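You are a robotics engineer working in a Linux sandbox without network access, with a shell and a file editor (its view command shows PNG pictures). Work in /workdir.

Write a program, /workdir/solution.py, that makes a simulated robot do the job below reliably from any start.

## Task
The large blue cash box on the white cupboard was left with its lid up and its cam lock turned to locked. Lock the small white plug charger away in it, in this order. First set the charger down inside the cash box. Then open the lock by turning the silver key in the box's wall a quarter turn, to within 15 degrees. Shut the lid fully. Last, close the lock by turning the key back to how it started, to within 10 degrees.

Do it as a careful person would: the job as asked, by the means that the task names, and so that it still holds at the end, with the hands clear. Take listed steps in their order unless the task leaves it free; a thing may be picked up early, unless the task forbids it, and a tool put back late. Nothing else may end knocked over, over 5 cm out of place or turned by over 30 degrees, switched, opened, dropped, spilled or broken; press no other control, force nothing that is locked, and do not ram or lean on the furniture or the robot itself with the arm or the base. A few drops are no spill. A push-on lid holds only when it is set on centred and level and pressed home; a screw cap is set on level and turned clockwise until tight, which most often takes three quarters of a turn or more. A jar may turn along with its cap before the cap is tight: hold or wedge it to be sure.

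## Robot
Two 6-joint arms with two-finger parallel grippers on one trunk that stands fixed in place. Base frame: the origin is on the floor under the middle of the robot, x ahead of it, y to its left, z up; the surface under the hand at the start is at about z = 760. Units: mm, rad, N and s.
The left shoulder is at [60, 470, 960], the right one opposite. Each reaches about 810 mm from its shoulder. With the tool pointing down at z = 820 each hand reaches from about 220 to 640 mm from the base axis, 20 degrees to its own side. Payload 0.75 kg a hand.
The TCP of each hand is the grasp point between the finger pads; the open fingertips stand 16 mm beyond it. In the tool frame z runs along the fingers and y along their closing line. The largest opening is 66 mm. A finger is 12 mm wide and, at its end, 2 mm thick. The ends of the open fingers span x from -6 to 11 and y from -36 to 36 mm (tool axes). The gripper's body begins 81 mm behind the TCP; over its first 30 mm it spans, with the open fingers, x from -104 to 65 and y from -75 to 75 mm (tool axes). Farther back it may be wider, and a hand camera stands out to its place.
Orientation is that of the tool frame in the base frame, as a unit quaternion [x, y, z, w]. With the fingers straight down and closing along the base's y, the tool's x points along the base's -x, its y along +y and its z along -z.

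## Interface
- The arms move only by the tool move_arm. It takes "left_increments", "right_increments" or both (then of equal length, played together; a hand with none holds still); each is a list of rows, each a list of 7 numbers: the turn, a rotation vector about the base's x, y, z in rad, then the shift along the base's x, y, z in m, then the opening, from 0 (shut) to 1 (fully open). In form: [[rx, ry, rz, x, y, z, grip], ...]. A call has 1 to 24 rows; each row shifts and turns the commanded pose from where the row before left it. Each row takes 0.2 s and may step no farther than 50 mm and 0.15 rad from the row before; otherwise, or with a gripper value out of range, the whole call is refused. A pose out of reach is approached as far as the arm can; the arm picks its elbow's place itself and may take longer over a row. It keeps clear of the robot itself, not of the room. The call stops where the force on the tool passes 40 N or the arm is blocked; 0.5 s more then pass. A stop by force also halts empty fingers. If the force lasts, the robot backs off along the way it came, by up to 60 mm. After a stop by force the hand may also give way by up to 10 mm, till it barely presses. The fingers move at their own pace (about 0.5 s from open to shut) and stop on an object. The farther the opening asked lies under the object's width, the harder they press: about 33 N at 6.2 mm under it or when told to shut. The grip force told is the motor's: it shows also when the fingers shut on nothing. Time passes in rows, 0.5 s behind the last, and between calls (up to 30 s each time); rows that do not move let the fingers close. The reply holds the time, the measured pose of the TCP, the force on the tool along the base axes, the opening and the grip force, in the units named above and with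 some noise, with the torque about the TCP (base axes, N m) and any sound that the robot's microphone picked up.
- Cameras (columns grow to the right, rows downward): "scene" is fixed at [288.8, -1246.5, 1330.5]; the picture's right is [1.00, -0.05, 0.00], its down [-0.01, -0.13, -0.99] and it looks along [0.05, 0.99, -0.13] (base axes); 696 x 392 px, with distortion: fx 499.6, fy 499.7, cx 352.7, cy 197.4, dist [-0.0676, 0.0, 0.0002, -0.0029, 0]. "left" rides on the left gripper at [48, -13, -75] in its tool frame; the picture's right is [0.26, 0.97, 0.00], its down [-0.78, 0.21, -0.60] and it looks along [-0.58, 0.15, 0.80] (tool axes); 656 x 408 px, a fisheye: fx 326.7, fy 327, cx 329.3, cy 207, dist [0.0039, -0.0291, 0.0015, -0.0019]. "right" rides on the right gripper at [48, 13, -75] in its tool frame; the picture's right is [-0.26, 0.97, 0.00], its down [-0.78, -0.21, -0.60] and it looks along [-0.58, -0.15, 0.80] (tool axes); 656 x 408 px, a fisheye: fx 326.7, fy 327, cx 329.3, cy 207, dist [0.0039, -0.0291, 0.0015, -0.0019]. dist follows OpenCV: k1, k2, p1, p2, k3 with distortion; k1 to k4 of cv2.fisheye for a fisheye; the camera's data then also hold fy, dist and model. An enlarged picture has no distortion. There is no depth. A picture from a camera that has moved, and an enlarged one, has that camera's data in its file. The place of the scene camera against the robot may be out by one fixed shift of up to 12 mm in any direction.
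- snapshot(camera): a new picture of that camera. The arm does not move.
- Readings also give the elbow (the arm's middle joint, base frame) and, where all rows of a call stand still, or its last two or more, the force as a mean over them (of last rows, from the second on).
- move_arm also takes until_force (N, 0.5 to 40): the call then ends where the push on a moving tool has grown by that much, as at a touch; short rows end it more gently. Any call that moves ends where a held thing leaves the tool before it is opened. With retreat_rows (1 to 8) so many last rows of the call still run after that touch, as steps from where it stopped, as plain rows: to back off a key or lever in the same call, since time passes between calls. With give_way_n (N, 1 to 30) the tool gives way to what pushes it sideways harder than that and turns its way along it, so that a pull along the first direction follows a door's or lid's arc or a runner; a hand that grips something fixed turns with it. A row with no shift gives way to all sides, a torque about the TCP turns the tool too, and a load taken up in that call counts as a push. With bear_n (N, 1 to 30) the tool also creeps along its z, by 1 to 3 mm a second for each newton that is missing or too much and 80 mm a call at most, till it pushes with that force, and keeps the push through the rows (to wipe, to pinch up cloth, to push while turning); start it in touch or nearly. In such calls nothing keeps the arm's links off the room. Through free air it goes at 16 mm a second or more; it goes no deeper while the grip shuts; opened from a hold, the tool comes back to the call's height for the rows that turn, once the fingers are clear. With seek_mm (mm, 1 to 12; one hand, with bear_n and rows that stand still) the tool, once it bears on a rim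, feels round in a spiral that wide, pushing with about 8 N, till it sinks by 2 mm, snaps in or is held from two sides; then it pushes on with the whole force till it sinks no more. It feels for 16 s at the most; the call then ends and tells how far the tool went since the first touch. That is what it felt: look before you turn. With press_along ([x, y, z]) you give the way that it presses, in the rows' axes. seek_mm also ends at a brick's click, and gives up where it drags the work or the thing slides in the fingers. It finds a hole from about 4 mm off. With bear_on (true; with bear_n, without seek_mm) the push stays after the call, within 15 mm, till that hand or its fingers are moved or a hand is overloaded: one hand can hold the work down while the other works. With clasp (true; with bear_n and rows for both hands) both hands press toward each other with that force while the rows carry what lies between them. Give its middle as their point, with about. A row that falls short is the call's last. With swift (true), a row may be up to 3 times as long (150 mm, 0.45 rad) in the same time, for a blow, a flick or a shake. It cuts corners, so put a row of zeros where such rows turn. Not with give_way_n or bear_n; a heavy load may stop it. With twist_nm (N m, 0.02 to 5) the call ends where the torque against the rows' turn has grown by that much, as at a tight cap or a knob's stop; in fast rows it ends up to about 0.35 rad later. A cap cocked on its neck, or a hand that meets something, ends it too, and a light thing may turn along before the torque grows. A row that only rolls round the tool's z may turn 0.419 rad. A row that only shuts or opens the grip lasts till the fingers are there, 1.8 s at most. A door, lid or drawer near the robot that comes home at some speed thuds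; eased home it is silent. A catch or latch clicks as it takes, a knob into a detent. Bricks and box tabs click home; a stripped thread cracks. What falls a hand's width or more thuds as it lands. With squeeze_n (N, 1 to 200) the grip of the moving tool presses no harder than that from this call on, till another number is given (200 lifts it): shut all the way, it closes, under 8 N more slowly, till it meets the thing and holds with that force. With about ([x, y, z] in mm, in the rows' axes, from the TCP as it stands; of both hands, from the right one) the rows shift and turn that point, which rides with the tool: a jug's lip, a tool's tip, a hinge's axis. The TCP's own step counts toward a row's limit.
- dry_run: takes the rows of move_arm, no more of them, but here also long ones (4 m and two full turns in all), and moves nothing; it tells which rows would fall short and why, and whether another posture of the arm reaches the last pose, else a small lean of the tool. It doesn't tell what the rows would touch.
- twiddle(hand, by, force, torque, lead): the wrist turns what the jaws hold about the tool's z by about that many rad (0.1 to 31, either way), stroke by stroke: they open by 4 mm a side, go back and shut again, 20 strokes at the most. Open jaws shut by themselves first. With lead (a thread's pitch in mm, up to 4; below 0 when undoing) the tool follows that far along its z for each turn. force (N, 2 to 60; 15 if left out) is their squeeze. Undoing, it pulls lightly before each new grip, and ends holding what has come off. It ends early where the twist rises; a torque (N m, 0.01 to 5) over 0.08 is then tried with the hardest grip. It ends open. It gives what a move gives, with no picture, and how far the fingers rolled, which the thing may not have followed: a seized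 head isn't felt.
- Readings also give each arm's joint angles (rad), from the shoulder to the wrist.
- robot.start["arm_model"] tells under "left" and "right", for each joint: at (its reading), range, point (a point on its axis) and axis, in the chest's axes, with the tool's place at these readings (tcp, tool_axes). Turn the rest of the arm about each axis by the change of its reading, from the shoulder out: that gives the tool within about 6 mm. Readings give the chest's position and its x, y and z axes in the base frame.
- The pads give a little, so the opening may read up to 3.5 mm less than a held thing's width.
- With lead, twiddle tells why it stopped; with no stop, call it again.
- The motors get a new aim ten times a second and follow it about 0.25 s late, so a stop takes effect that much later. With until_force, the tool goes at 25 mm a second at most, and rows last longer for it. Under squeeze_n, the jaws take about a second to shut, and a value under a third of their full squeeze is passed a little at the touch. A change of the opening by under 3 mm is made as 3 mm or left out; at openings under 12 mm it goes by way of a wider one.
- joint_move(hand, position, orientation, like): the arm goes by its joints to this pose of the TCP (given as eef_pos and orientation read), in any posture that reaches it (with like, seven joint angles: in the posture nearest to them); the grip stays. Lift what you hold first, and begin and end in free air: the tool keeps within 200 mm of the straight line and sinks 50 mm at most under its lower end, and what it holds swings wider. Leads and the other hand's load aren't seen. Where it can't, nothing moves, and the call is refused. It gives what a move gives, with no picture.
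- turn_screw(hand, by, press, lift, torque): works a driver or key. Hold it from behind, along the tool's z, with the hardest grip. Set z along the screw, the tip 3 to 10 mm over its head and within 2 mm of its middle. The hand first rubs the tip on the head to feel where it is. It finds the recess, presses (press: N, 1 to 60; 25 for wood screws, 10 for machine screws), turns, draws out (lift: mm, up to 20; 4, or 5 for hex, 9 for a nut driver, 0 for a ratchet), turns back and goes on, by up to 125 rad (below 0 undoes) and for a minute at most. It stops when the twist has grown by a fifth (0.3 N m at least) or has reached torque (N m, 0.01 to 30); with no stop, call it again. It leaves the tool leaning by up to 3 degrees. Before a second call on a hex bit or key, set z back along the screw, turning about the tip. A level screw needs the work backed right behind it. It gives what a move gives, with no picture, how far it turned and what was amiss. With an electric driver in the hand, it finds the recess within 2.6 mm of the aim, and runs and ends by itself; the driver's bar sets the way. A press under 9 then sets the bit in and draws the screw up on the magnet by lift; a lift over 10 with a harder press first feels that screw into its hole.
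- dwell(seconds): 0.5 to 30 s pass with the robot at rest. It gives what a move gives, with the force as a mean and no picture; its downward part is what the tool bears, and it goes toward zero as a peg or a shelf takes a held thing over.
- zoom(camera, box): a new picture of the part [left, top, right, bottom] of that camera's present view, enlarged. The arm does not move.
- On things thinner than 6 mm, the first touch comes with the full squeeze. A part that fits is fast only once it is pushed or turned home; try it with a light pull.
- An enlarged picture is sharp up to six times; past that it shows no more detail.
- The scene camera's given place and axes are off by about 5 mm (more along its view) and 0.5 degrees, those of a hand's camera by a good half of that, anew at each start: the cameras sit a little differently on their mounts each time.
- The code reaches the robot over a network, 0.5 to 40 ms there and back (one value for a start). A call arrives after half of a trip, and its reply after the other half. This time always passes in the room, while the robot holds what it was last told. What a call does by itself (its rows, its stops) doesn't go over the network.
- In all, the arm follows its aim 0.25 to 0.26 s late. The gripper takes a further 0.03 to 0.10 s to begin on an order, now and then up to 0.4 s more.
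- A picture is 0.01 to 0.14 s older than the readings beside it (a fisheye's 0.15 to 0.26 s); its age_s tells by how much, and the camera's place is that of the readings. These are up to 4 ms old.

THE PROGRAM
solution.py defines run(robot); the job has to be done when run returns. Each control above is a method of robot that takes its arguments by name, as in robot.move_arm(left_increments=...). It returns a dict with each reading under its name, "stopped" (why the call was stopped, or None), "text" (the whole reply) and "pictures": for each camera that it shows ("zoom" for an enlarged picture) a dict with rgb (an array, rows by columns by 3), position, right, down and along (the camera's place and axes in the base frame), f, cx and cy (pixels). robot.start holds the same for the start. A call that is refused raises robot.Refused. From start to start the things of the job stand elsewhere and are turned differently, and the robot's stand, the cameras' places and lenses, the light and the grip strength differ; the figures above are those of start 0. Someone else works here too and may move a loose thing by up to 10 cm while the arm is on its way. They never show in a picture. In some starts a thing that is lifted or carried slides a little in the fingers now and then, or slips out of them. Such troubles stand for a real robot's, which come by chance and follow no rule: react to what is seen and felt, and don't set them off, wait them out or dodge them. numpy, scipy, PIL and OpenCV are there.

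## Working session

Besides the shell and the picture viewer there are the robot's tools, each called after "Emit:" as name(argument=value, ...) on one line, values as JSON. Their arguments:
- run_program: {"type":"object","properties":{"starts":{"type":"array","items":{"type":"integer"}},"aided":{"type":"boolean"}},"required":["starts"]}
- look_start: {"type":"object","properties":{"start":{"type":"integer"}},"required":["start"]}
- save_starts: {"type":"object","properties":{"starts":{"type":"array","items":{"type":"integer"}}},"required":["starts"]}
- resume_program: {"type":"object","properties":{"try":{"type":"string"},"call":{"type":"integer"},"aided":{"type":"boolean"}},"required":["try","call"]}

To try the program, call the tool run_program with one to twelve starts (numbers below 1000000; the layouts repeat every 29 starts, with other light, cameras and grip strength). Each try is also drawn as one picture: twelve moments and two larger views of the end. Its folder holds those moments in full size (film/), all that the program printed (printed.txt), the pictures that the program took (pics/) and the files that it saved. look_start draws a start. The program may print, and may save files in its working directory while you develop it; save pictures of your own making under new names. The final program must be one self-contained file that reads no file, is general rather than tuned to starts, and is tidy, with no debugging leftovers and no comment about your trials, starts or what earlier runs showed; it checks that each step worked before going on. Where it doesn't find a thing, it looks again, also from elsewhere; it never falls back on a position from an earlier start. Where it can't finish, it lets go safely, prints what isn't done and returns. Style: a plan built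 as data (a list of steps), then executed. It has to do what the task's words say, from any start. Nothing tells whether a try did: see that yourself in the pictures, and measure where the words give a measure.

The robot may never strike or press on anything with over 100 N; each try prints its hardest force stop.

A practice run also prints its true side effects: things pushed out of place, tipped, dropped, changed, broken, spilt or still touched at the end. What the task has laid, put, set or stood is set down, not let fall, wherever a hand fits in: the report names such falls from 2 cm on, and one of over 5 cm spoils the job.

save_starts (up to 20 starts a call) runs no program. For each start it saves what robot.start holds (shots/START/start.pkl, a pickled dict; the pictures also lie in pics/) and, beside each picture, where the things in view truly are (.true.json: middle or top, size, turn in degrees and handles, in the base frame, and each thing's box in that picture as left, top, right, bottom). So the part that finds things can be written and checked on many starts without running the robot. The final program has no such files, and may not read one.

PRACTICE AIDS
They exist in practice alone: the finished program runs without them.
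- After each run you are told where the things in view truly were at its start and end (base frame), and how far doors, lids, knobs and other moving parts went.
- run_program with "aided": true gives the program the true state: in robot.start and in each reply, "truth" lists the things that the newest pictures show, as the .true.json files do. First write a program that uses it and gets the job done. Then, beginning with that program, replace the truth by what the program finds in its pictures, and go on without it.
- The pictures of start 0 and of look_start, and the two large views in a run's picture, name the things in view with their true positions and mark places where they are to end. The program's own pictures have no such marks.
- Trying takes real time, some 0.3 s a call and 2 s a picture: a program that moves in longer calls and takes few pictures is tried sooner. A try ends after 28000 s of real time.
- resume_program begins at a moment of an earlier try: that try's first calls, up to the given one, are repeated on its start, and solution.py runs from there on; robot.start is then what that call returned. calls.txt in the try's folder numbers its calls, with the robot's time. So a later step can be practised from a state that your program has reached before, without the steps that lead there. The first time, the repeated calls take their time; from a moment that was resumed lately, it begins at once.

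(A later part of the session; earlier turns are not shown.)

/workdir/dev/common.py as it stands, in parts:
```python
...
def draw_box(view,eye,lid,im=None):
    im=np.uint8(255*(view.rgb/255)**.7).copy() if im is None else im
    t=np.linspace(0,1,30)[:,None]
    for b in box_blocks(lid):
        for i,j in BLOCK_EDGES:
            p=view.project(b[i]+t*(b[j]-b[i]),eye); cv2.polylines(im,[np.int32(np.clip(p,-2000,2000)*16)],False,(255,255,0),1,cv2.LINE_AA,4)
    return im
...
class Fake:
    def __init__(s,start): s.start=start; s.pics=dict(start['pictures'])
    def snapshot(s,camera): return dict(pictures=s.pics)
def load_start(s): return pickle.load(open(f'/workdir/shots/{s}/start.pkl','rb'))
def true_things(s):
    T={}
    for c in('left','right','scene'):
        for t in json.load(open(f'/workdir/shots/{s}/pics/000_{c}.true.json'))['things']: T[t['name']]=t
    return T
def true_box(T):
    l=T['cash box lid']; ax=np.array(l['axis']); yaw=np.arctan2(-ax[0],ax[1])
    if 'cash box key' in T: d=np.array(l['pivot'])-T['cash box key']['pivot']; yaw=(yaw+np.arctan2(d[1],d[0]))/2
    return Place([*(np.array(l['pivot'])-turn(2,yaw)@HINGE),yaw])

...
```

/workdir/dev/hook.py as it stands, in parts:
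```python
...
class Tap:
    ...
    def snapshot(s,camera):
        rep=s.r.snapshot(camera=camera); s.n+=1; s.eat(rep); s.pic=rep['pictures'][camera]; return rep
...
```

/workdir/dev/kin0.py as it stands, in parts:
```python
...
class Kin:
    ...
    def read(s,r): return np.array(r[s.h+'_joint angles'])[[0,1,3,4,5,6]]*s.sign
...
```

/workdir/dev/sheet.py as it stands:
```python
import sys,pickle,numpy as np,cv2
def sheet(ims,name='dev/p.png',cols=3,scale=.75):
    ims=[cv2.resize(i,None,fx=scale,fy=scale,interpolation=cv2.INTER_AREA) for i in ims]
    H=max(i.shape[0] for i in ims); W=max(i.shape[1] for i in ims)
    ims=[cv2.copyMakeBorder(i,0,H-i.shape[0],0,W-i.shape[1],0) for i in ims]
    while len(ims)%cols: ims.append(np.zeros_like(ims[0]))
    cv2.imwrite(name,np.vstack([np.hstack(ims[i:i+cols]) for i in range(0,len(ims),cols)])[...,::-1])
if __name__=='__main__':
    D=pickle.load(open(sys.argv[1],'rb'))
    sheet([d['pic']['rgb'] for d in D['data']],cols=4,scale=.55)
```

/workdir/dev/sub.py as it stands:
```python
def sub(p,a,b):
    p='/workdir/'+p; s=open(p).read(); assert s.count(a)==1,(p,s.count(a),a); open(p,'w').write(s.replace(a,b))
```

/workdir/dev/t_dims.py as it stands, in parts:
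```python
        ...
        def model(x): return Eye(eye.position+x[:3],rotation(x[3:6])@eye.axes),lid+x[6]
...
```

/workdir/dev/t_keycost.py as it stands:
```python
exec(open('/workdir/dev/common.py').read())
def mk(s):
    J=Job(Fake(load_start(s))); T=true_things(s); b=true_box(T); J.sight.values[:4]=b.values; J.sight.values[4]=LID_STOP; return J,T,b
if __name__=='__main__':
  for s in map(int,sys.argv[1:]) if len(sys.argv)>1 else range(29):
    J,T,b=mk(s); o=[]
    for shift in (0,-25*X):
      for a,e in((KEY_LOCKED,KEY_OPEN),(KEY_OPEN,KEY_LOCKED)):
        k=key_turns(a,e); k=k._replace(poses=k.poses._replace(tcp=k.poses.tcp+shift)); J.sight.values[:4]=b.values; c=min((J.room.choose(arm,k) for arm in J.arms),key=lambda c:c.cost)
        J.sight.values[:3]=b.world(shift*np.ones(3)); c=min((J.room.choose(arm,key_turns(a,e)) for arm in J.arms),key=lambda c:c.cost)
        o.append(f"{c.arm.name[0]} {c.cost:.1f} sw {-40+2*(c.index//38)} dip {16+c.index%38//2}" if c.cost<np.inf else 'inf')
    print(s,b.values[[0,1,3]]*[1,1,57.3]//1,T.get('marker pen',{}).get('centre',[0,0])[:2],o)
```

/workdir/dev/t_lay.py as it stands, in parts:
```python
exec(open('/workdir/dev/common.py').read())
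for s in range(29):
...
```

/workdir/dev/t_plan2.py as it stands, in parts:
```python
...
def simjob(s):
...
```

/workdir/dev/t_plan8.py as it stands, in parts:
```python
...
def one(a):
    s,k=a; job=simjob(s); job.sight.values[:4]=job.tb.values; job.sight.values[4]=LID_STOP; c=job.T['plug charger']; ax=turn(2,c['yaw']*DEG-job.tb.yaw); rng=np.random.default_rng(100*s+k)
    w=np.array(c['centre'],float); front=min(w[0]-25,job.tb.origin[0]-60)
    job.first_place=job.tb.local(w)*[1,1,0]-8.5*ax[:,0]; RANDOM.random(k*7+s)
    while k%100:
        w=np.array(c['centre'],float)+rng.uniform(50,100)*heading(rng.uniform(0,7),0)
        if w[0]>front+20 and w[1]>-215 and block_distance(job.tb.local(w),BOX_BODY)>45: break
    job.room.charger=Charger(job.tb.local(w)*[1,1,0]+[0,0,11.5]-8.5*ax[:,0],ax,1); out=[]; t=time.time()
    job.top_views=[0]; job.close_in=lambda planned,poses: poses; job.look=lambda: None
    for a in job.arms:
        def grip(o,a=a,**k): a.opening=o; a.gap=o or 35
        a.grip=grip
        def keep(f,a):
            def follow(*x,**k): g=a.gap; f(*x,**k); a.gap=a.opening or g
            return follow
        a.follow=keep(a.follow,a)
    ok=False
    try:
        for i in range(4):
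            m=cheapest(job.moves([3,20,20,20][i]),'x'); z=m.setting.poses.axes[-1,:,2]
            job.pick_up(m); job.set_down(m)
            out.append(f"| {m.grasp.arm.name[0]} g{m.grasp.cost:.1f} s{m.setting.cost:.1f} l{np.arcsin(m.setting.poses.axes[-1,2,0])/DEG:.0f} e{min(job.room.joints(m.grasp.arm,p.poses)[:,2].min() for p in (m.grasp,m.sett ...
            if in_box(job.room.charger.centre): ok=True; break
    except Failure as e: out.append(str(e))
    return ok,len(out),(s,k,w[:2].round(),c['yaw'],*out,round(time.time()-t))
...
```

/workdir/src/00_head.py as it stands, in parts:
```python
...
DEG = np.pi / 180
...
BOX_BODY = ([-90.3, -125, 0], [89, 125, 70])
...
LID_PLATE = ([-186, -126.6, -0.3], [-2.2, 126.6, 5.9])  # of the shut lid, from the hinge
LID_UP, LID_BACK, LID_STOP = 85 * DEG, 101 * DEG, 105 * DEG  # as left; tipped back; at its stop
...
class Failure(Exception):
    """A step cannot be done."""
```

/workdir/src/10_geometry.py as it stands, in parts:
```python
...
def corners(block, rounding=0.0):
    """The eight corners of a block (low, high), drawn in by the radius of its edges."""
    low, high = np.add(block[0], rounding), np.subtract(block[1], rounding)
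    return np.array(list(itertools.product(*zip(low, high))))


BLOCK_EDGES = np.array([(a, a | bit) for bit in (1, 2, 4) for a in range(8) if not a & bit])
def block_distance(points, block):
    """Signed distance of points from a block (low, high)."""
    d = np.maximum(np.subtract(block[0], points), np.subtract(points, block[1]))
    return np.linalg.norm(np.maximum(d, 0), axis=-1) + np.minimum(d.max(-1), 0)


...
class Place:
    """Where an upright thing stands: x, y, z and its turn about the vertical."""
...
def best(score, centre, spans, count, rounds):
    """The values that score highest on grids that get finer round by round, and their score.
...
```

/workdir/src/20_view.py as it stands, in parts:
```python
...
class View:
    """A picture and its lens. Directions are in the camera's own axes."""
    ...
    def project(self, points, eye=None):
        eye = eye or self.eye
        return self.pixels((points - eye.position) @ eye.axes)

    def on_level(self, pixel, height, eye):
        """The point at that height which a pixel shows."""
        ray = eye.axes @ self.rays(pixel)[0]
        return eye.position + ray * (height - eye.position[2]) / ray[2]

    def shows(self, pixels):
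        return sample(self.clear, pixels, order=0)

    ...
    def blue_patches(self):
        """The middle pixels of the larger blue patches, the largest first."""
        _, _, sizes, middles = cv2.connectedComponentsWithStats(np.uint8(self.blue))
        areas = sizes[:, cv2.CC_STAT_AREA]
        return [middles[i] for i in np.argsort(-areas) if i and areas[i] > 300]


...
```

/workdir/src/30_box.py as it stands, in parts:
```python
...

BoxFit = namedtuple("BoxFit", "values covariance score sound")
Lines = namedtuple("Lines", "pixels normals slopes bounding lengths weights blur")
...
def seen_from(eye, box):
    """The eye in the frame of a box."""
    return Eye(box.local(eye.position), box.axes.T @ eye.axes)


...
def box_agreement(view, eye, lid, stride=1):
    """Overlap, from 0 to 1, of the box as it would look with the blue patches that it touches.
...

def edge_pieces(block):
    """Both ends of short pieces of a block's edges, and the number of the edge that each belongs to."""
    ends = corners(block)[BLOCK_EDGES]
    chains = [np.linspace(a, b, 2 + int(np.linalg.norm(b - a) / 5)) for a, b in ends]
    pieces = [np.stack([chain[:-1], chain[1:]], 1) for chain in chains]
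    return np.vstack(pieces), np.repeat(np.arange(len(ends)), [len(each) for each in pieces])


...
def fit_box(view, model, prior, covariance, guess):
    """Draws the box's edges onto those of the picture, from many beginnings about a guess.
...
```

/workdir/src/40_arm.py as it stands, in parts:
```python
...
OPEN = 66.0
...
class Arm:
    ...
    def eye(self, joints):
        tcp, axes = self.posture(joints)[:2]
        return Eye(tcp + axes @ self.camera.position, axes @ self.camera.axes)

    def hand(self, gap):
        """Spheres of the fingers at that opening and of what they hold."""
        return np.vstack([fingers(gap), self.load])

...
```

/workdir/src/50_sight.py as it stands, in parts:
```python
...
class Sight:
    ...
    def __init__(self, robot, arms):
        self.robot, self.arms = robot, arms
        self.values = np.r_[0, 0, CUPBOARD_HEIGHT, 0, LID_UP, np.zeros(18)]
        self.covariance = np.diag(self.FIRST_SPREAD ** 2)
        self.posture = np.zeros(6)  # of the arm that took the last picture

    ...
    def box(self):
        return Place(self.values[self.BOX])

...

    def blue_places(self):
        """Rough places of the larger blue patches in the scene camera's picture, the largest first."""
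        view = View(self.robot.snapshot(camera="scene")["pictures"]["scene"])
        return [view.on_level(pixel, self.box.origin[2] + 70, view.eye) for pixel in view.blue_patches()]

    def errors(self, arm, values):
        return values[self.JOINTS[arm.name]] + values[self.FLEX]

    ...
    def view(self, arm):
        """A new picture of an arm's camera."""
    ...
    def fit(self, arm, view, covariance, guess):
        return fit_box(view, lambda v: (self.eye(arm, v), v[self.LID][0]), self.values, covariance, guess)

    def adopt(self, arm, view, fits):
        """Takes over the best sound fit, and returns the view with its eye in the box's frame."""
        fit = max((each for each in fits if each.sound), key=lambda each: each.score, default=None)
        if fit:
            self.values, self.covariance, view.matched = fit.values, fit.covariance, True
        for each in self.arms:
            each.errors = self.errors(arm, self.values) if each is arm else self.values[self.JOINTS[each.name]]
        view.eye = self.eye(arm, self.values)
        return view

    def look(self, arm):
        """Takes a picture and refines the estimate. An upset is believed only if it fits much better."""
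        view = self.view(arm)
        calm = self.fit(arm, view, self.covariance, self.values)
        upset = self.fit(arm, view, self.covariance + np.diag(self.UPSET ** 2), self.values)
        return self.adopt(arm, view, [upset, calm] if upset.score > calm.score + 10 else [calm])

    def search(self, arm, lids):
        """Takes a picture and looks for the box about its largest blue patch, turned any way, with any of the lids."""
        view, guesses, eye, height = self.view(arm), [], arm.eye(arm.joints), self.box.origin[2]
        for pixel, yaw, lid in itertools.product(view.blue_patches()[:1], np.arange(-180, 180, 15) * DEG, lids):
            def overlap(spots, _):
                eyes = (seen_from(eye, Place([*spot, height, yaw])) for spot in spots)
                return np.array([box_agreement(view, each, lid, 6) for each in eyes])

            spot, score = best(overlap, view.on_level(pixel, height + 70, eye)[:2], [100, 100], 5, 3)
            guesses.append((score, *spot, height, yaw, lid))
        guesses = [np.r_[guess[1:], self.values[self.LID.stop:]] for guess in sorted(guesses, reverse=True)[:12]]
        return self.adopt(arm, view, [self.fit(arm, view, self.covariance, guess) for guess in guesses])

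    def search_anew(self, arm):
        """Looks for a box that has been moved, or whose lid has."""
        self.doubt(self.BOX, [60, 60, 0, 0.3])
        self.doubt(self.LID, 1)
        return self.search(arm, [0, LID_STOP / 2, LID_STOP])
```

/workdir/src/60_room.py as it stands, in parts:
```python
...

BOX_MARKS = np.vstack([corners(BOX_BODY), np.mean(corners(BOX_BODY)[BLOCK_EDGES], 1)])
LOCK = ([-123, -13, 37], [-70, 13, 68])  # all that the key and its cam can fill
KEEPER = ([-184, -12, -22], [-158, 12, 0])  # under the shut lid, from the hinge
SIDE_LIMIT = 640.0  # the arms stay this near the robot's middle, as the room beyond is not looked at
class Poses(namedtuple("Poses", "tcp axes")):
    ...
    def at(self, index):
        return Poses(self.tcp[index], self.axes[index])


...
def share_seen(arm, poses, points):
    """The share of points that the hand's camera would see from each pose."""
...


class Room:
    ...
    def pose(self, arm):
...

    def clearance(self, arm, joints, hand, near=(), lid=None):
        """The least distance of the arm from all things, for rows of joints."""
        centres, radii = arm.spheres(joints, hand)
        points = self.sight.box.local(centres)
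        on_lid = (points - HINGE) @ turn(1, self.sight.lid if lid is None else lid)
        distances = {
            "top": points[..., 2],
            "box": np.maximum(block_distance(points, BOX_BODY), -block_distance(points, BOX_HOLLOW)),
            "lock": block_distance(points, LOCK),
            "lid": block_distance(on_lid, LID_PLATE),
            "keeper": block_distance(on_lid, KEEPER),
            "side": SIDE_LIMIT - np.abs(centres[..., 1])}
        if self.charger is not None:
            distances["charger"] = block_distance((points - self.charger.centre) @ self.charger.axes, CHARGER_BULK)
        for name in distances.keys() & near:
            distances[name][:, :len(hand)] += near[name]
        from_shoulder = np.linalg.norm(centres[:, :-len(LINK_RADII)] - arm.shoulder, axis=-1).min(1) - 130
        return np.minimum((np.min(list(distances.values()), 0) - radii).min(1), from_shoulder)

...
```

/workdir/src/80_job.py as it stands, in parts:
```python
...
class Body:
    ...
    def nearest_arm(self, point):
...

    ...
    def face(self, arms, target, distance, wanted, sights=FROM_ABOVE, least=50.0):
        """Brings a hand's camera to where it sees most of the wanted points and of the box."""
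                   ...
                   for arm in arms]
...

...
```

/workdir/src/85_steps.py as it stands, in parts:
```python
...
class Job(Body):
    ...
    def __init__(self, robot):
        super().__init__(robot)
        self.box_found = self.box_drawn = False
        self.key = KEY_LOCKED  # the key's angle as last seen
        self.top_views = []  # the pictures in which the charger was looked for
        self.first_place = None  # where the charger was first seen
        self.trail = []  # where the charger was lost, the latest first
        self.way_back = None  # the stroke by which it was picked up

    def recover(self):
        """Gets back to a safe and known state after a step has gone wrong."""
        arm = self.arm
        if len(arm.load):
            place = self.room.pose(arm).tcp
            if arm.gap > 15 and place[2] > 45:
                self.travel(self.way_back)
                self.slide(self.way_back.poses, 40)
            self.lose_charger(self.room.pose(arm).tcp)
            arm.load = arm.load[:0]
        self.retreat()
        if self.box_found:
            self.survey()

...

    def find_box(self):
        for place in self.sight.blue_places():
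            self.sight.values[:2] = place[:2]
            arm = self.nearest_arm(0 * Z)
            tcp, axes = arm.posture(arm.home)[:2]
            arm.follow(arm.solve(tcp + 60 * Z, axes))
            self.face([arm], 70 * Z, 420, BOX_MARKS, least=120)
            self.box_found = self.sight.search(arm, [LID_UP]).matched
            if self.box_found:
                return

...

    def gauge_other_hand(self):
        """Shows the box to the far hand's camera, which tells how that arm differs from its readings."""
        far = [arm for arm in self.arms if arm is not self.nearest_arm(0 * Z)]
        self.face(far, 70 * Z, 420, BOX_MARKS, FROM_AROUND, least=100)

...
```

```bash
cd /workdir && export OMP_NUM_THREADS=1 OPENBLAS_NUM_THREADS=1 && python3 - <<'E'
exec(open('dev/sub.py').read())
sub('src/30_box.py','''def edge_pieces(block):''','''def box_guesses(view, eye, pixel, level, lids):
    """Rows of the box's place and its lid's angle that cover the blue about a pixel, the best first."""
    guesses = []
    for yaw, lid in itertools.product(np.arange(-180, 180, 15) * DEG, lids):
        def overlap(spots, _):
            eyes = (seen_from(eye, Place([*spot, level, yaw])) for spot in spots)
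            return np.array([box_agreement(view, each, lid, stride) for each in eyes])

        stride = 6 if view.fisheye else 1
        spot, score = best(overlap, view.on_level(pixel, level + 50 + 50 * np.sin(lid), eye)[:2], [100, 100], 5, 3)
        guesses.append((score, *spot, level, yaw, lid))
    return np.array(sorted(guesses, reverse=True))[:12, 1:]


def edge_pieces(block):''')
E
cat > dev/t_sc2.py <<'E'
exec(open('/workdir/dev/common.py').read())
from multiprocessing import Pool
def one(s):
    v=View(load_start(s)['pictures']['scene']); tb=true_box(true_things(s)); o=[]; t=time.time(); ims=None
    for px in v.blue_patches()[:1]:
        g=box_guesses(v,v.eye,px,900,[LID_UP]); model=lambda x:(seen_from(v.eye,Place(x[:4])),x[4])
        prior=np.r_[g[0,:2],900,0,LID_UP]; fits=[fit_box(v,model,prior,np.diag(np.square([200,200,22,2,.04])),x) for x in g]
        f=max(fits,key=lambda f:f.score); err=lambda x:np.r_[x[:3]-tb.origin,((x[3]-tb.yaw)/DEG+180)%360-180].round()
        o+=[err(g[0]),err(f.values),round(f.score,1),f.sound,round(box_agreement(v,*model(f.values)),2)]
        im=draw_box(v,*model(f.values)); im=cv2.getRectSubPix(im,(220,200),tuple(map(float,px))); cv2.putText(im,str(s),(5,20),0,.6,(255,0,0),2)
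    return s,v.eye.position.round(),len(v.blue_patches()),*o,round(time.time()-t),im
with Pool(2) as p: R=p.map(one,range(69),1)
for r in R:
    if np.linalg.norm(r[4][:2])>25 or abs(r[4][3])>8 or not r[6]: print(*r[:-1])
print('guess',np.percentile([np.linalg.norm(r[3][:2]) for r in R],[50,90,100]),np.percentile([abs(r[3][3]) for r in R],[50,90,100]),'t',R[0][-2])
sheet([r[-1] for r in R],cols=10,scale=.7)
E
python3 dev/t_sc2.py
```

```text
0 [  289. -1246.  1330.] 1 [ -26. -117.    5.   -2.] [ -6.  26. -29.   0.] 34.7 True 0.99 7
3 [-285.  489. 1519.] 2 [-3.  3.  5. -1.] [ 28. -12.  -6.   0.] 53.9 True 0.99 7
7 [  742. -1157.  1640.] 1 [-22.   1.   5.  -0.] [-20.  20.  -6.   1.] 49.9 True 0.98 7
10 [-383.  393. 1347.] 3 [ 21. -12.   5.   2.] [30. -9.  2. -0.] 49.4 True 0.98 6
16 [-294.  495. 1503.] 2 [  8. -20.   5.   2.] [ 22. -15.  -6.  -0.] 42.3 True 0.96 6
17 [  849. -1478.  1776.] 2 [-5. 15.  5.  0.] [-8. 28. -2.  0.] 35.7 True 0.92 7
28 [ 852. -793. 1533.] 1 [-1. 16.  5.  6.] [ 1. 26.  1.  0.] 51.7 True 0.98 6
29 [-426.  383. 1407.] 3 [342. -24.   5. 178.] [199.  -8. -12. 177.] 41.0 True 0.69 6
41 [-374.  421. 1315.] 2 [15. 15.  5. -4.] [31. -2.  2.  1.] 59.6 True 0.99 6
45 [  760. -1099.  1646.] 1 [-8. 20.  5.  2.] [ 2. 35. -2. -0.] 40.0 True 0.97 6
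48 [ 829. -734. 1423.] 1 [-20.   1.   5.  -6.] [-27.  14.   2.   0.] 47.3 True 0.99 6
55 [-372.  478. 1417.] 2 [-7.  7.  5.  0.] [ 31.  -7. -10.   0.] 55.4 True 0.99 7
guess [ 18.    40.45 342.84] [  4.   7. 178.] t 7
```

View /workdir/dev/p.png

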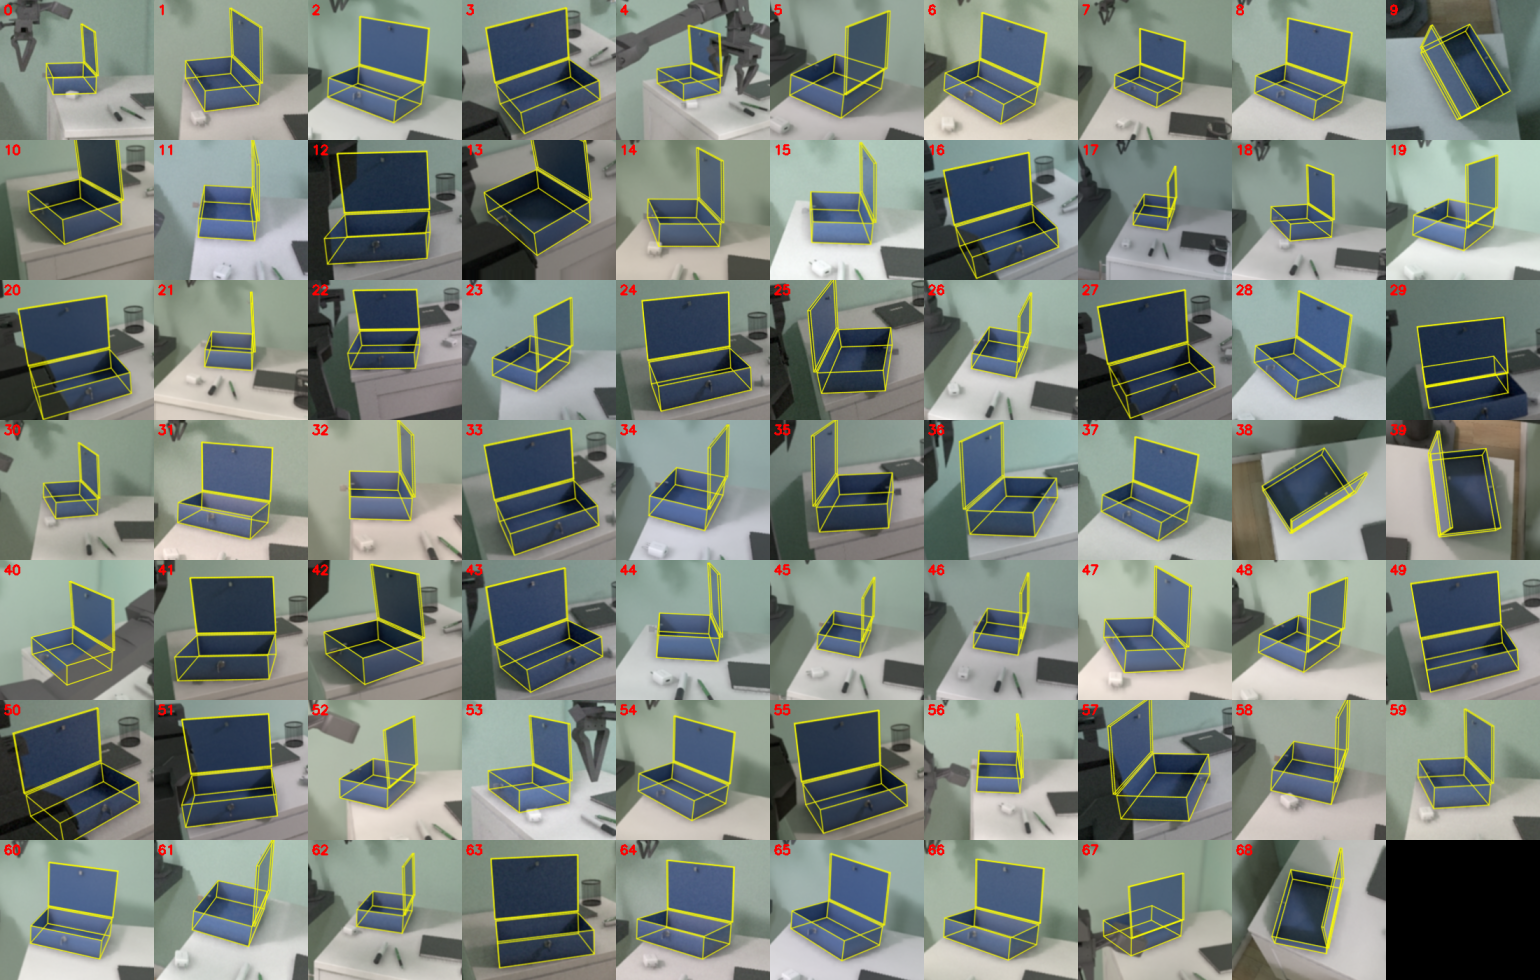

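```bash
cd /workdir && export OMP_NUM_THREADS=1 OPENBLAS_NUM_THREADS=1 && python3 - <<'E'
exec(open('dev/sub.py').read())
sub('src/20_view.py','cv2.connectedComponentsWithStats(np.uint8(self.blue))','cv2.connectedComponentsWithStats(cv2.dilate(np.uint8(self.blue), np.ones((5, 5))))')
sub('src/20_view.py','areas[i] > 300','areas[i] > 600')
s=open('src/50_sight.py').read()
a=s.index('    def blue_places'); b=s.index('    def errors')
s=s[:a]+'''    def overlook(self):
        """Takes the box's rough place from the scene camera's picture, and tells whether that shows it."""
        view, fits = View(self.robot.snapshot(camera="scene")["pictures"]["scene"]), []
        for pixel in view.blue_patches()[:2]:
            fits += [fit_box(view, lambda v: (seen_from(view.eye, Place(v[self.BOX])), v[self.LID][0]),
                             self.values, self.covariance, guess) for guess in self.guesses(view, pixel, [LID_UP])]
        if fits:
            self.values[self.BOX] = max(fits, key=lambda fit: (fit.sound, fit.score)).values[self.BOX]
        return bool(fits)

    def guesses(self, view, pixel, lids):
        return [np.r_[guess, self.values[self.LID.stop:]] for guess in box_guesses(view, pixel, self.box.origin[2], lids)]

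'''+s[b:]
a=s.index('        view, guesses, eye, height = self.view'); b=s.index('    def search_anew')
s=s[:a]+'''        view = self.view(arm)
        view.eye = arm.eye(arm.joints)
        fits = [self.fit(arm, view, self.covariance, guess)
                for pixel in view.blue_patches()[:1] for guess in self.guesses(view, pixel, lids)]
        fits = [fit for fit in fits if view.shows(view.project(BOX_MARKS, self.eye(arm, fit.values))).mean() > 0.4]
        return self.adopt(arm, view, fits)

'''+s[b:]
s=s.replace("fit.values, fit.covariance, True","fit.values, fit.covariance, True\n            self.found = True")
s=s.replace("        self.posture = np.zeros(6)","        self.found = False  # whether a hand's camera has seen the box\n        self.posture = np.zeros(6)")
open('src/50_sight.py','w').write(s)
sub('src/30_box.py','def box_guesses(view, eye, pixel, level, lids):','def box_guesses(view, pixel, level, lids):')
sub('src/30_box.py','''    guesses = []
    for yaw''','''    guesses, eye, stride = [], view.eye, 6 if view.fisheye else 2
    for yaw''')
sub('src/30_box.py','        stride = 6 if view.fisheye else 1\n','')
sub('src/60_room.py','BOX_MARKS = np.vstack([corners(BOX_BODY), np.mean(corners(BOX_BODY)[BLOCK_EDGES], 1)])\n','')
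sub('src/30_box.py','BoxFit = namedtuple','BOX_MARKS = np.vstack([corners(BOX_BODY), np.mean(corners(BOX_BODY)[BLOCK_EDGES], 1)])\n\nBoxFit = namedtuple')
sub('src/60_room.py','"lid": block_distance(on_lid, LID_PLATE),','"lid": block_distance(on_lid, LID_PLATE) - (0 if self.sight.found else 70),')
s=open('src/85_steps.py').read()
a=s.index('    def find_box'); b=s.index('    def gauge_other_hand')
s=s[:a]+'''    def find_box(self):
        if not self.sight.overlook():
            raise Failure("nothing blue is in sight")
        self.face([self.nearest_arm(0 * Z)], 70 * Z, 420, BOX_MARKS)
        self.sight.search(self.arm, [LID_UP])

    def box_is_found(self):
        return self.sight.found

'''+s[b:]
s=s.replace("self.box_found = self.box_drawn = False","self.box_drawn = False").replace("if self.box_found:","if self.sight.found:")
open('src/85_steps.py','w').write(s)
E
cat > dev/t_sc3.py <<'E'
exec(open('/workdir/dev/t_plan8.py').read().split("\nif __name__")[0])
def one(s):
    job=simjob(s); t=time.time(); job.sight.search=lambda *a:None; a=job.arms[0]; ways=[]; orr=job.room.route
    job.room.route=lambda *x: ways.append(orr(*x)) or ways[-1]
    job.find_box(); x=job.sight.values[:4].copy(); tb=job.tb; job.sight.values[:4]=tb.values; job.sight.found=True
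    w=np.vstack([a.home,ways[0]]); J=np.vstack([np.linspace(p,q,20) for p,q in zip(w,w[1:])])
    return s,np.linalg.norm(x[:2]-tb.origin[:2]),abs(((x[3]-tb.yaw)/DEG+180)%360-180),job.room.clearance(job.arm,J,a.hand(OPEN)).min(),share_seen(a,job.room.pose(job.arm).at(None),BOX_MARKS)[0],time.time()-t
with Pool(2) as p: R=np.array(p.map(one,range(69),1))
print(np.percentile(R[:,1:],[0,10,50,90,100],axis=0)); print(R[(R[:,1]>40)|(R[:,3]<50)])
E
sed -i 's/^    job.room.charger=Charger/    job.sight.found=True; job.room.charger=Charger/' dev/t_plan8.py; sed -i 's/J.sight.values\[4\]=LID_STOP;/J.sight.values[4]=LID_STOP; J.sight.found=True;/' dev/t_keycost.py; python3 dev/t_sc3.py
```

```text
[[ 1.58  0.01 45.88  0.75  3.95]
 [ 6.5   0.04 57.71  0.8   4.07]
 [16.93  0.22 82.17  0.95  4.35]
 [27.75  0.64 94.48  1.    8.36]
 [33.78  0.99 94.98  1.    8.78]]
[[60.   13.19  0.22 45.88  0.95  4.48]]
```

```bash
cd /workdir && ls && ls src dev && wc -l src/* && cat dev/build.sh
```

```text
dev
pics
runs
shots
solution.py
src
src_old1
src_old2
start0
dev:
build.sh
ch.pkl
common.py
dims.pkl
grip.png
gripview.py
hook.py
inst.pkl
kin0.py
lib0.py
meas.pkl
mounts.pkl
ov0.png
ov1.png
ov2.png
ov3.png
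ov4.png
overview.py
p.png
p1.png
p_key.py
plan0.py
plotj.py
res.sh
rp.pkl
rp_rep.py
sheet.py
show.py
showch.py
showmask.py
sub.py
t_blue.py
t_box1.py
t_bundle.py
t_cal.py
t_ch0.py
t_ch1.py
t_ch2.py
t_ch3.py
t_ch4.py
t_ch5.py
t_ch6.py
t_ch7.py
t_dims.py
t_err.py
t_fit.py
t_fit2.py
t_k8.py
t_key0.py
t_key1.py
t_key2.py
t_key3.py
t_keycost.py
t_lay.py
t_meas.py
t_one.py
t_plan.py
t_plan2.py
t_plan3.py
t_plan4.py
t_plan5.py
t_plan6.py
t_plan7.py
t_plan8.py
t_play.py
t_replay.py
t_replay2.py
t_route.py
t_route2.py
t_route3.py
t_route4.py
t_rp.py
t_sc2.py
t_sc3.py
t_scene.py
t_tip0.py
t_tip1.py
t_tip2.py
t_top.py
t_tr.py
t_tr2.py
t_tr3.py
t_two.py
tips.py
trace.py
x1.py
x2.py
x3.py
x4.py
x5.py

src:
00_head.py
10_geometry.py
20_view.py
30_box.py
33_key.py
35_charger.py
40_arm.py
50_sight.py
60_room.py
70_strokes.py
80_job.py
85_steps.py
   50 src/00_head.py
  100 src/10_geometry.py
  103 src/20_view.py
  128 src/30_box.py
   26 src/33_key.py
   91 src/35_charger.py
  179 src/40_arm.py
   99 src/50_sight.py
  131 src/60_room.py
  139 src/70_strokes.py
   96 src/80_job.py
  343 src/85_steps.py
 1485 total
#!/bin/bash
cd /workdir; cat src/*.py > solution.py
if [ -n "$1" ]; then cat dev/hook.py dev/$1.py >> solution.py; fi
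python3 -c "import ast;ast.parse(open('solution.py').read())"; wc -l solution.py
```

```bash
cd /workdir && cat src/00_head* src/10_geometry* src/20_view* src/30_box*
```

```text
"""Lock the plug charger away in the cash box.

The box is found by fitting its outline to the blue area of a picture, the charger by matching
its edges. The arms truly stand some degrees from where they are read, so each hand picture also
tells where that hand is, and every contact is approached by looking and correcting.
Units are mm, rad and N.
"""
import contextlib
import functools
import itertools
from collections import namedtuple
from typing import NamedTuple

import cv2
import numpy as np
from scipy.ndimage import map_coordinates, maximum_filter1d
from scipy.spatial.transform import Rotation

DEG = np.pi / 180
X, Y, Z = np.eye(3)
RANDOM = np.random.default_rng(0)

CUPBOARD_HEIGHT = 900.0  # roughly; the pictures tell it better

# The box's frame: origin under its middle, x from the key to the hinge, z up.
BOX_BODY = ([-90.3, -125, 0], [89, 125, 70])
BOX_HOLLOW = ([-87, -122, -1000], [87, 122, 1000])
BOX_FLOOR = 3.0
HINGE = np.array([91.0, 0, 72])
LID_PLATE = ([-186, -126.6, -0.3], [-2.2, 126.6, 5.9])  # of the shut lid, from the hinge
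LID_UP, LID_BACK, LID_STOP = 85 * DEG, 101 * DEG, 105 * DEG  # as left; tipped back; at its stop
LID_LEANING, LID_SHUT = 93 * DEG, 2.5 * DEG  # past these it counts as safely open, and as shut
KEY_SEAT = np.array([-90.0, 0, 50])  # where the key's axis leaves the wall
KEY_BOSS = (9.0, 3.0)  # radius and height
KEY_BOW = ([-33, -1.5, -12], [-9, 1.5, 12])  # of the locked key, from its seat
KEY_LOCKED, KEY_OPEN = 0.0, 90 * DEG

# The charger's frame: origin in the middle of its body, x towards the prongs.
CHARGER_SIZE = np.array([44.0, 35.5, 23])
CHARGER_BULK = ([-22.5, -18, -12], [40, 18, 12])  # with the prongs
CHARGER_SPHERES = np.array([[x, y, 0, radius] for x, side, radius in ((-11, 6, 13), (11, 6, 13), (33, 9.5, 7))
                            for y in (-side, side)])
CHARGER_ROUNDING = 4.5
PRONGS = np.array([[[27, side, 0], [39, side, 0]] for side in (-9.5, 9.5)])
PRONG_RADIUS = 1.6


class Failure(Exception):
    """A step cannot be done."""


# ---------------------------------------------------------------- geometry

def unit(v):
    v = np.asarray(v, float)
    return v / np.linalg.norm(v, axis=-1, keepdims=True)


def turn(axis, angle):
    """Rotation matrices about the x, y or z axis (0, 1, 2), for any array of angles."""
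    angle = np.asarray(angle, float)
    j, k = (axis + 1) % 3, (axis + 2) % 3
    m = np.zeros(angle.shape + (3, 3))
    m[..., axis, axis] = 1
    m[..., j, j] = m[..., k, k] = np.cos(angle)
    m[..., k, j], m[..., j, k] = np.sin(angle), -np.sin(angle)
    return m


def rotation(vector):
    return Rotation.from_rotvec(vector).as_matrix()


def transposed(m):
    return np.swapaxes(m, -1, -2)


def tool_axes(z, y):
    """Tool orientations with the fingers along z that close as nearly along y as they can."""
    z, y = np.broadcast_arrays(unit(z), y)
    x = unit(np.cross(y, z))
    return np.stack([x, np.cross(z, x), z], -1)


def heading(azimuth, dip):
    """Directions at an azimuth that point below the level by dip."""
    azimuth, dip = np.broadcast_arrays(azimuth, dip)
    return np.stack([np.cos(azimuth) * np.cos(dip), np.sin(azimuth) * np.cos(dip), -np.sin(dip)], -1)


def grid(*axes):
    """All combinations of the values of the axes, one flat array for each axis."""
    return [a.ravel() for a in np.meshgrid(*axes, indexing="ij")]


def disc(radius, spacing):
    """Level points that fill a circle about the origin."""
    points = np.column_stack(grid(*[np.arange(-radius, radius + 1.0, spacing)] * 2, [0]))
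    return points[np.linalg.norm(points, axis=1) <= radius]


def corners(block, rounding=0.0):
    """The eight corners of a block (low, high), drawn in by the radius of its edges."""
    low, high = np.add(block[0], rounding), np.subtract(block[1], rounding)
    return np.array(list(itertools.product(*zip(low, high))))


BLOCK_EDGES = np.array([(a, a | bit) for bit in (1, 2, 4) for a in range(8) if not a & bit])


def block_distance(points, block):
    """Signed distance of points from a block (low, high)."""
    d = np.maximum(np.subtract(block[0], points), np.subtract(points, block[1]))
    return np.linalg.norm(np.maximum(d, 0), axis=-1) + np.minimum(d.max(-1), 0)


def block_range(origin, rays, block):
    """How far rays from a point go till they meet a block (low, high); infinite where they miss it."""
    walls = np.subtract(block, origin)[:, None] / (rays + 1e-12)
    enter, leave = walls.min(0).max(1), walls.max(0).min(1)
    return np.where(leave > np.maximum(enter, 0), enter, np.inf)


class Place:
    """Where an upright thing stands: x, y, z and its turn about the vertical."""

    def __init__(self, values):
        self.values = np.array(values, float)
        self.origin, self.yaw = self.values[:3], self.values[3]
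        self.axes = turn(2, self.yaw)

    def world(self, points):
        return np.asarray(points, float) @ self.axes.T + self.origin

    def local(self, points):
        return (points - self.origin) @ self.axes


def best(score, centre, spans, count, rounds):
    """The values that score highest on grids that get finer round by round, and their score.

    score takes rows of values and the share of the first grid's spacing that the present one has.
    """
    steps = np.column_stack(grid(*[np.linspace(-span, span, count if span else 1) for span in spans]))
    for fineness in (2.5 / (count - 1)) ** np.arange(rounds):
        values = centre + fineness * steps
        scores = score(values, fineness)
        centre = values[scores.argmax()]
    return centre, scores.max()


# ---------------------------------------------------------------- pictures

Eye = namedtuple("Eye", "position axes")  # a camera's place; axes: right, down, along as columns


class View:
    """A picture and its lens. Directions are in the camera's own axes."""

    def __init__(self, picture):
        self.rgb = cv2.GaussianBlur(np.float32(picture["rgb"]), (0, 0), 0.8)
        self.size = np.array(self.rgb.shape[1::-1])
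        self.eye = Eye(np.array(picture["position"], float),
                       unit([picture[name] for name in ("right", "down", "along")]).T)
        self.focal = np.array([picture["f"], picture.get("fy", picture["f"])], float)
        self.centre = np.array([picture["cx"], picture["cy"]], float)
        self.fisheye = picture.get("model") == "fisheye"
        self.dist = np.array(picture.get("dist", np.zeros(5)), float)
        self.matched = False  # whether the box was found in it
        self.clear = np.zeros(self.rgb.shape[:2], bool)  # where the room is to be seen
        self.clear[4:-4, 4:-4] = True
        if self.fisheye:
            v, u = np.indices(self.clear.shape)
            self.clear &= np.hypot(u - self.centre[0], v - self.centre[1]) < 0.97 * self.focal[0]

    def hide(self, centres, radii):
        """Marks what lies behind spheres as not to be seen."""
        mask = np.uint8(self.clear)
        around = np.linspace(0, 2 * np.pi, 12, endpoint=False)[:, None]
        for centre, radius in zip(centres, radii):
            if centre[2] > 0:
                across = unit(np.cross(centre, Y))
                ring = np.cos(around) * across + np.sin(around) * unit(np.cross(centre, across))
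                cv2.fillConvexPoly(mask, np.int32(self.pixels(centre + radius * ring)), 0)
        self.clear = mask > 0

    def pixels(self, directions):
        x, y, z = np.moveaxis(np.asarray(directions, float), -1, 0)
        if self.fisheye:
            r = np.hypot(x, y) + 1e-9
            angle = np.minimum(np.arctan2(r, z), 1.5)
            scale = angle * np.polyval([*self.dist[::-1], 1], angle ** 2) / r
            return np.stack([x * scale, y * scale], -1) * self.focal + self.centre
        k1, k2, p1, p2, k3 = self.dist
        x, y = x / np.maximum(z, 1e-3), y / np.maximum(z, 1e-3)
        r2 = np.minimum(x * x + y * y, 1.5)
        scale = np.polyval([k3, k2, k1, 1], r2)
        bent = [x * scale + 2 * p1 * x * y + p2 * (r2 + 2 * x * x),
                y * scale + 2 * p2 * x * y + p1 * (r2 + 2 * y * y)]
        return np.stack(bent, -1) * self.focal + self.centre

    def rays(self, pixels):
        matrix = np.array([[self.focal[0], 0, self.centre[0]], [0, self.focal[1], self.centre[1]], Z])
        undo = cv2.fisheye.undistortPoints if self.fisheye else cv2.undistortPoints
        flat = undo(np.vstack([pixels, self.centre])[:, None], matrix, self.dist)[:-1, 0]
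        return unit(np.column_stack([flat, np.ones(len(flat))]))

    def project(self, points, eye=None):
        eye = eye or self.eye
        return self.pixels((points - eye.position) @ eye.axes)

    def on_level(self, pixel, height, eye):
        """The point at that height which a pixel shows."""
        ray = eye.axes @ self.rays(pixel)[0]
        return eye.position + ray * (height - eye.position[2]) / ray[2]

    def shows(self, pixels):
        return sample(self.clear, pixels, order=0)

    def probes(self):
        """Rays through a coarse net of the pixels that show the room, and the blue patch of each (or 0)."""
        v, u = 4 * np.array(np.nonzero(self.clear[::4, ::4]))
        return self.rays(np.column_stack([u, v])), cv2.connectedComponents(np.uint8(self.blue))[1][v, u]

    def blueness(self):
        """Positive on the box's paint."""
        r, g, b = np.moveaxis(self.rgb, -1, 0)
        blueness = (b - 0.75 * g - 0.25 * r) / (r + g + b + 25)
        return blueness - max(np.median(blueness[blueness < 0.08]), -0.025) - 0.058

    @property
    def blue(self):
        return self.blueness > 0

    def gradient(self):
        """The relative change of each colour to the right, then downward."""
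        return np.dstack(np.gradient(np.log(self.rgb + 20), axis=(1, 0)))

    def blue_patches(self):
        """The middle pixels of the larger blue patches, the largest first."""
        _, _, sizes, middles = cv2.connectedComponentsWithStats(cv2.dilate(np.uint8(self.blue), np.ones((5, 5))))
        areas = sizes[:, cv2.CC_STAT_AREA]
        return [middles[i] for i in np.argsort(-areas) if i and areas[i] > 600]


def sample(image, pixels, order=1):
    """Values of an image at any array of pixels (column, row); zero outside."""
    if image.ndim == 3:
        return np.stack([sample(image[..., c], pixels, order) for c in range(image.shape[2])], -1)
    return map_coordinates(image, [pixels[..., 1], pixels[..., 0]], order=order)


# ---------------------------------------------------------------- the box in a picture

BOX_MARKS = np.vstack([corners(BOX_BODY), np.mean(corners(BOX_BODY)[BLOCK_EDGES], 1)])

BoxFit = namedtuple("BoxFit", "values covariance score sound")
Lines = namedtuple("Lines", "pixels normals slopes bounding lengths weights blur")


def in_box(points):
    return block_distance(points, BOX_HOLLOW) < 0


def seen_from(eye, box):
    """The eye in the frame of a box."""
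    return Eye(box.local(eye.position), box.axes.T @ eye.axes)


def box_range(eye, lid, rays):
    """How far rays from the eye, all in the box's frame, go till they meet the box; infinite where they miss it."""
    return np.minimum(block_range(eye.position, rays, BOX_BODY),
                      block_range((eye.position - HINGE) @ turn(1, lid), rays @ turn(1, lid), LID_PLATE))


def box_agreement(view, eye, lid, stride=1):
    """Overlap, from 0 to 1, of the box as it would look with the blue patches that it touches.

    Glare turns the paint pale, so what is missing in the blue counts less than what is too much.
    """
    rays, patches = (values[::stride] for values in view.probes)
    cover = box_range(eye, lid, rays @ eye.axes.T) < np.inf
    blue = np.isin(patches, patches[cover & (patches > 0)])
    return (cover & blue).sum() / max(blue.sum() + 0.25 * (cover & ~blue).sum(), 1)


def box_guesses(view, pixel, level, lids):
    """Rows of the box's place and its lid's angle that cover the blue about a pixel, the best first."""
    guesses, eye, stride = [], view.eye, 6 if view.fisheye else 2
    for yaw, lid in itertools.product(np.arange(-180, 180, 15) * DEG, lids):
        def overlap(spots, _):
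            eyes = (seen_from(eye, Place([*spot, level, yaw])) for spot in spots)
            return np.array([box_agreement(view, each, lid, stride) for each in eyes])

        spot, score = best(overlap, view.on_level(pixel, level + 50 + 50 * np.sin(lid), eye)[:2], [100, 100], 5, 3)
        guesses.append((score, *spot, level, yaw, lid))
    return np.array(sorted(guesses, reverse=True))[:12, 1:]


def edge_pieces(block):
    """Both ends of short pieces of a block's edges, and the number of the edge that each belongs to."""
    ends = corners(block)[BLOCK_EDGES]
    chains = [np.linspace(a, b, 2 + int(np.linalg.norm(b - a) / 5)) for a, b in ends]
    pieces = [np.stack([chain[:-1], chain[1:]], 1) for chain in chains]
    return np.vstack(pieces), np.repeat(np.arange(len(ends)), [len(each) for each in pieces])


(BODY_PIECES, BODY_EDGE), (LID_PIECES, LID_EDGE) = edge_pieces(BOX_BODY), edge_pieces(LID_PLATE)


def box_lines(view, model, values, nudges):
    """The pieces of the box's edges that are in sight, and how they shift across themselves with the values.

    Bounding ones have the room beyond them, where their normals point. A long edge weighs little
    more than a short one, as its pieces err together.
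    """
    def pieces(lid):
        return np.vstack([BODY_PIECES, LID_PIECES @ turn(1, lid).T + HINGE])

    eye, lid = model(values)
    ways = pieces(lid).mean(1) - eye.position
    distances, ends = np.linalg.norm(ways, axis=1), view.project(pieces(lid), eye)
    seen = view.shows(ends.mean(1)) & (box_range(eye, lid, unit(ways)) > distances - 1)
    pixels, along = ends[seen].mean(1), ends[seen, 1] - ends[seen, 0]
    normals, lengths = unit(along[:, ::-1] * [-1, 1] + 1e-9), np.linalg.norm(along, axis=1)
    free = np.isinf([box_range(eye, lid, view.rays(pixels + k * normals) @ eye.axes.T) for k in (-5, -1, 1, 5)])
    normals[free[:2].all(0)] *= -1
    bounding, edge = free[:2].all(0) | free[2:].all(0), np.r_[BODY_EDGE, LID_EDGE + len(BLOCK_EDGES)][seen]
    weights = np.where(bounding, 1, 0.5) * lengths / (np.bincount(edge, lengths)[edge] + 40)
    moved = np.array([view.project(pieces(lid)[seen], eye).mean(1) for eye, lid in map(model, values + nudges)])
    slopes = ((moved - pixels) * normals).sum(2).T / nudges.sum(1)
    return Lines(pixels, normals, slopes, bounding, lengths, weights, np.hypot(0.7, view.focal[0] / distances[seen] / 2))


def line_evidence(view, lines, offsets):
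    """How much the picture looks like each piece of edge at the offsets across it, from 0 to 1."""
    normals = lines.normals[:, None]
    spots = lines.pixels[:, None] + offsets[:, None] * normals
    gradient = sample(view.gradient, spots).reshape(*spots.shape, 3)
    step = np.linalg.norm((gradient * normals[..., None]).sum(2), axis=2)
    parallel = (step / (np.linalg.norm(gradient, axis=(2, 3)) + 1e-6)) ** 8
    inner, outer = (sample(view.blueness, spots + side * normals) for side in (-2.5, 2.5))
    leaves_paint, on_paint = np.clip((inner - outer) / 0.02, 0, 1) * (outer < 0), np.maximum(inner, outer) > 0
    peak = view.shows(spots) & (step == maximum_filter1d(step, 5))
    return peak * parallel * step / (step + 0.03) * np.where(lines.bounding[:, None], leaves_paint, on_paint)


def fit_box(view, model, prior, covariance, guess):
    """Draws the box's edges onto those of the picture, from many beginnings about a guess.

    model(values) gives the eye in the box's frame and the lid's angle; prior and covariance are
    what is known of the values.
    """
    stiffness, nudges = np.linalg.inv(covariance), np.diag(np.sqrt(np.diag(covariance))) * 1e-3
    values = np.array(guess, float)
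    for reach, count in ((60, 100), (12, 10), (6, 1)):
        lines = box_lines(view, model, values, nudges)
        if len(lines.pixels) < 5:
            return BoxFit(prior, covariance, -np.inf, False)
        offsets, slopes, weights = np.arange(-reach, reach + 0.1, 0.5), lines.slopes, lines.weights
        evidence, rows = line_evidence(view, lines, offsets), np.arange(len(slopes))
        spread = np.linalg.inv(stiffness + slopes.T * weights @ slopes / weights.sum() / (reach / 6) ** 2)
        changes = np.vstack([0 * values, RANDOM.multivariate_normal(0 * values, spread, count - 1)])
        for width in np.geomspace(reach / 6, 1, 10):
            bell = np.exp(-0.5 * ((offsets[:, None] - offsets) / width) ** 2)
            at = np.clip(np.rint(2 * (changes @ slopes.T + reach)).astype(int), 0, len(offsets) - 1)
            mass, moment = (evidence @ bell)[rows, at], (evidence * offsets @ bell)[rows, at]
            trust = 3 * weights / np.maximum(lines.blur, width) ** 2 / (mass + 0.1)
            information = stiffness + slopes.T * (trust * mass)[:, None] @ slopes
            pull = trust * moment @ slopes + stiffness @ (prior - values)
            changes = np.linalg.solve(information, pull[..., None])[..., 0]
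        departures = values + changes - prior
        scores = 10 * np.minimum(mass, 1) @ weights - (departures @ stiffness * departures).sum(1) / 2
        winner = scores.argmax()
        values += changes[winner]
    outline = lines.lengths * lines.bounding
    sound = (mass[winner] > 0.2) @ outline > max(150, 0.6 * outline.sum()) and box_agreement(view, *model(values)) > 0.65
    return BoxFit(values, np.linalg.inv(information[winner]), scores[winner], sound)
```

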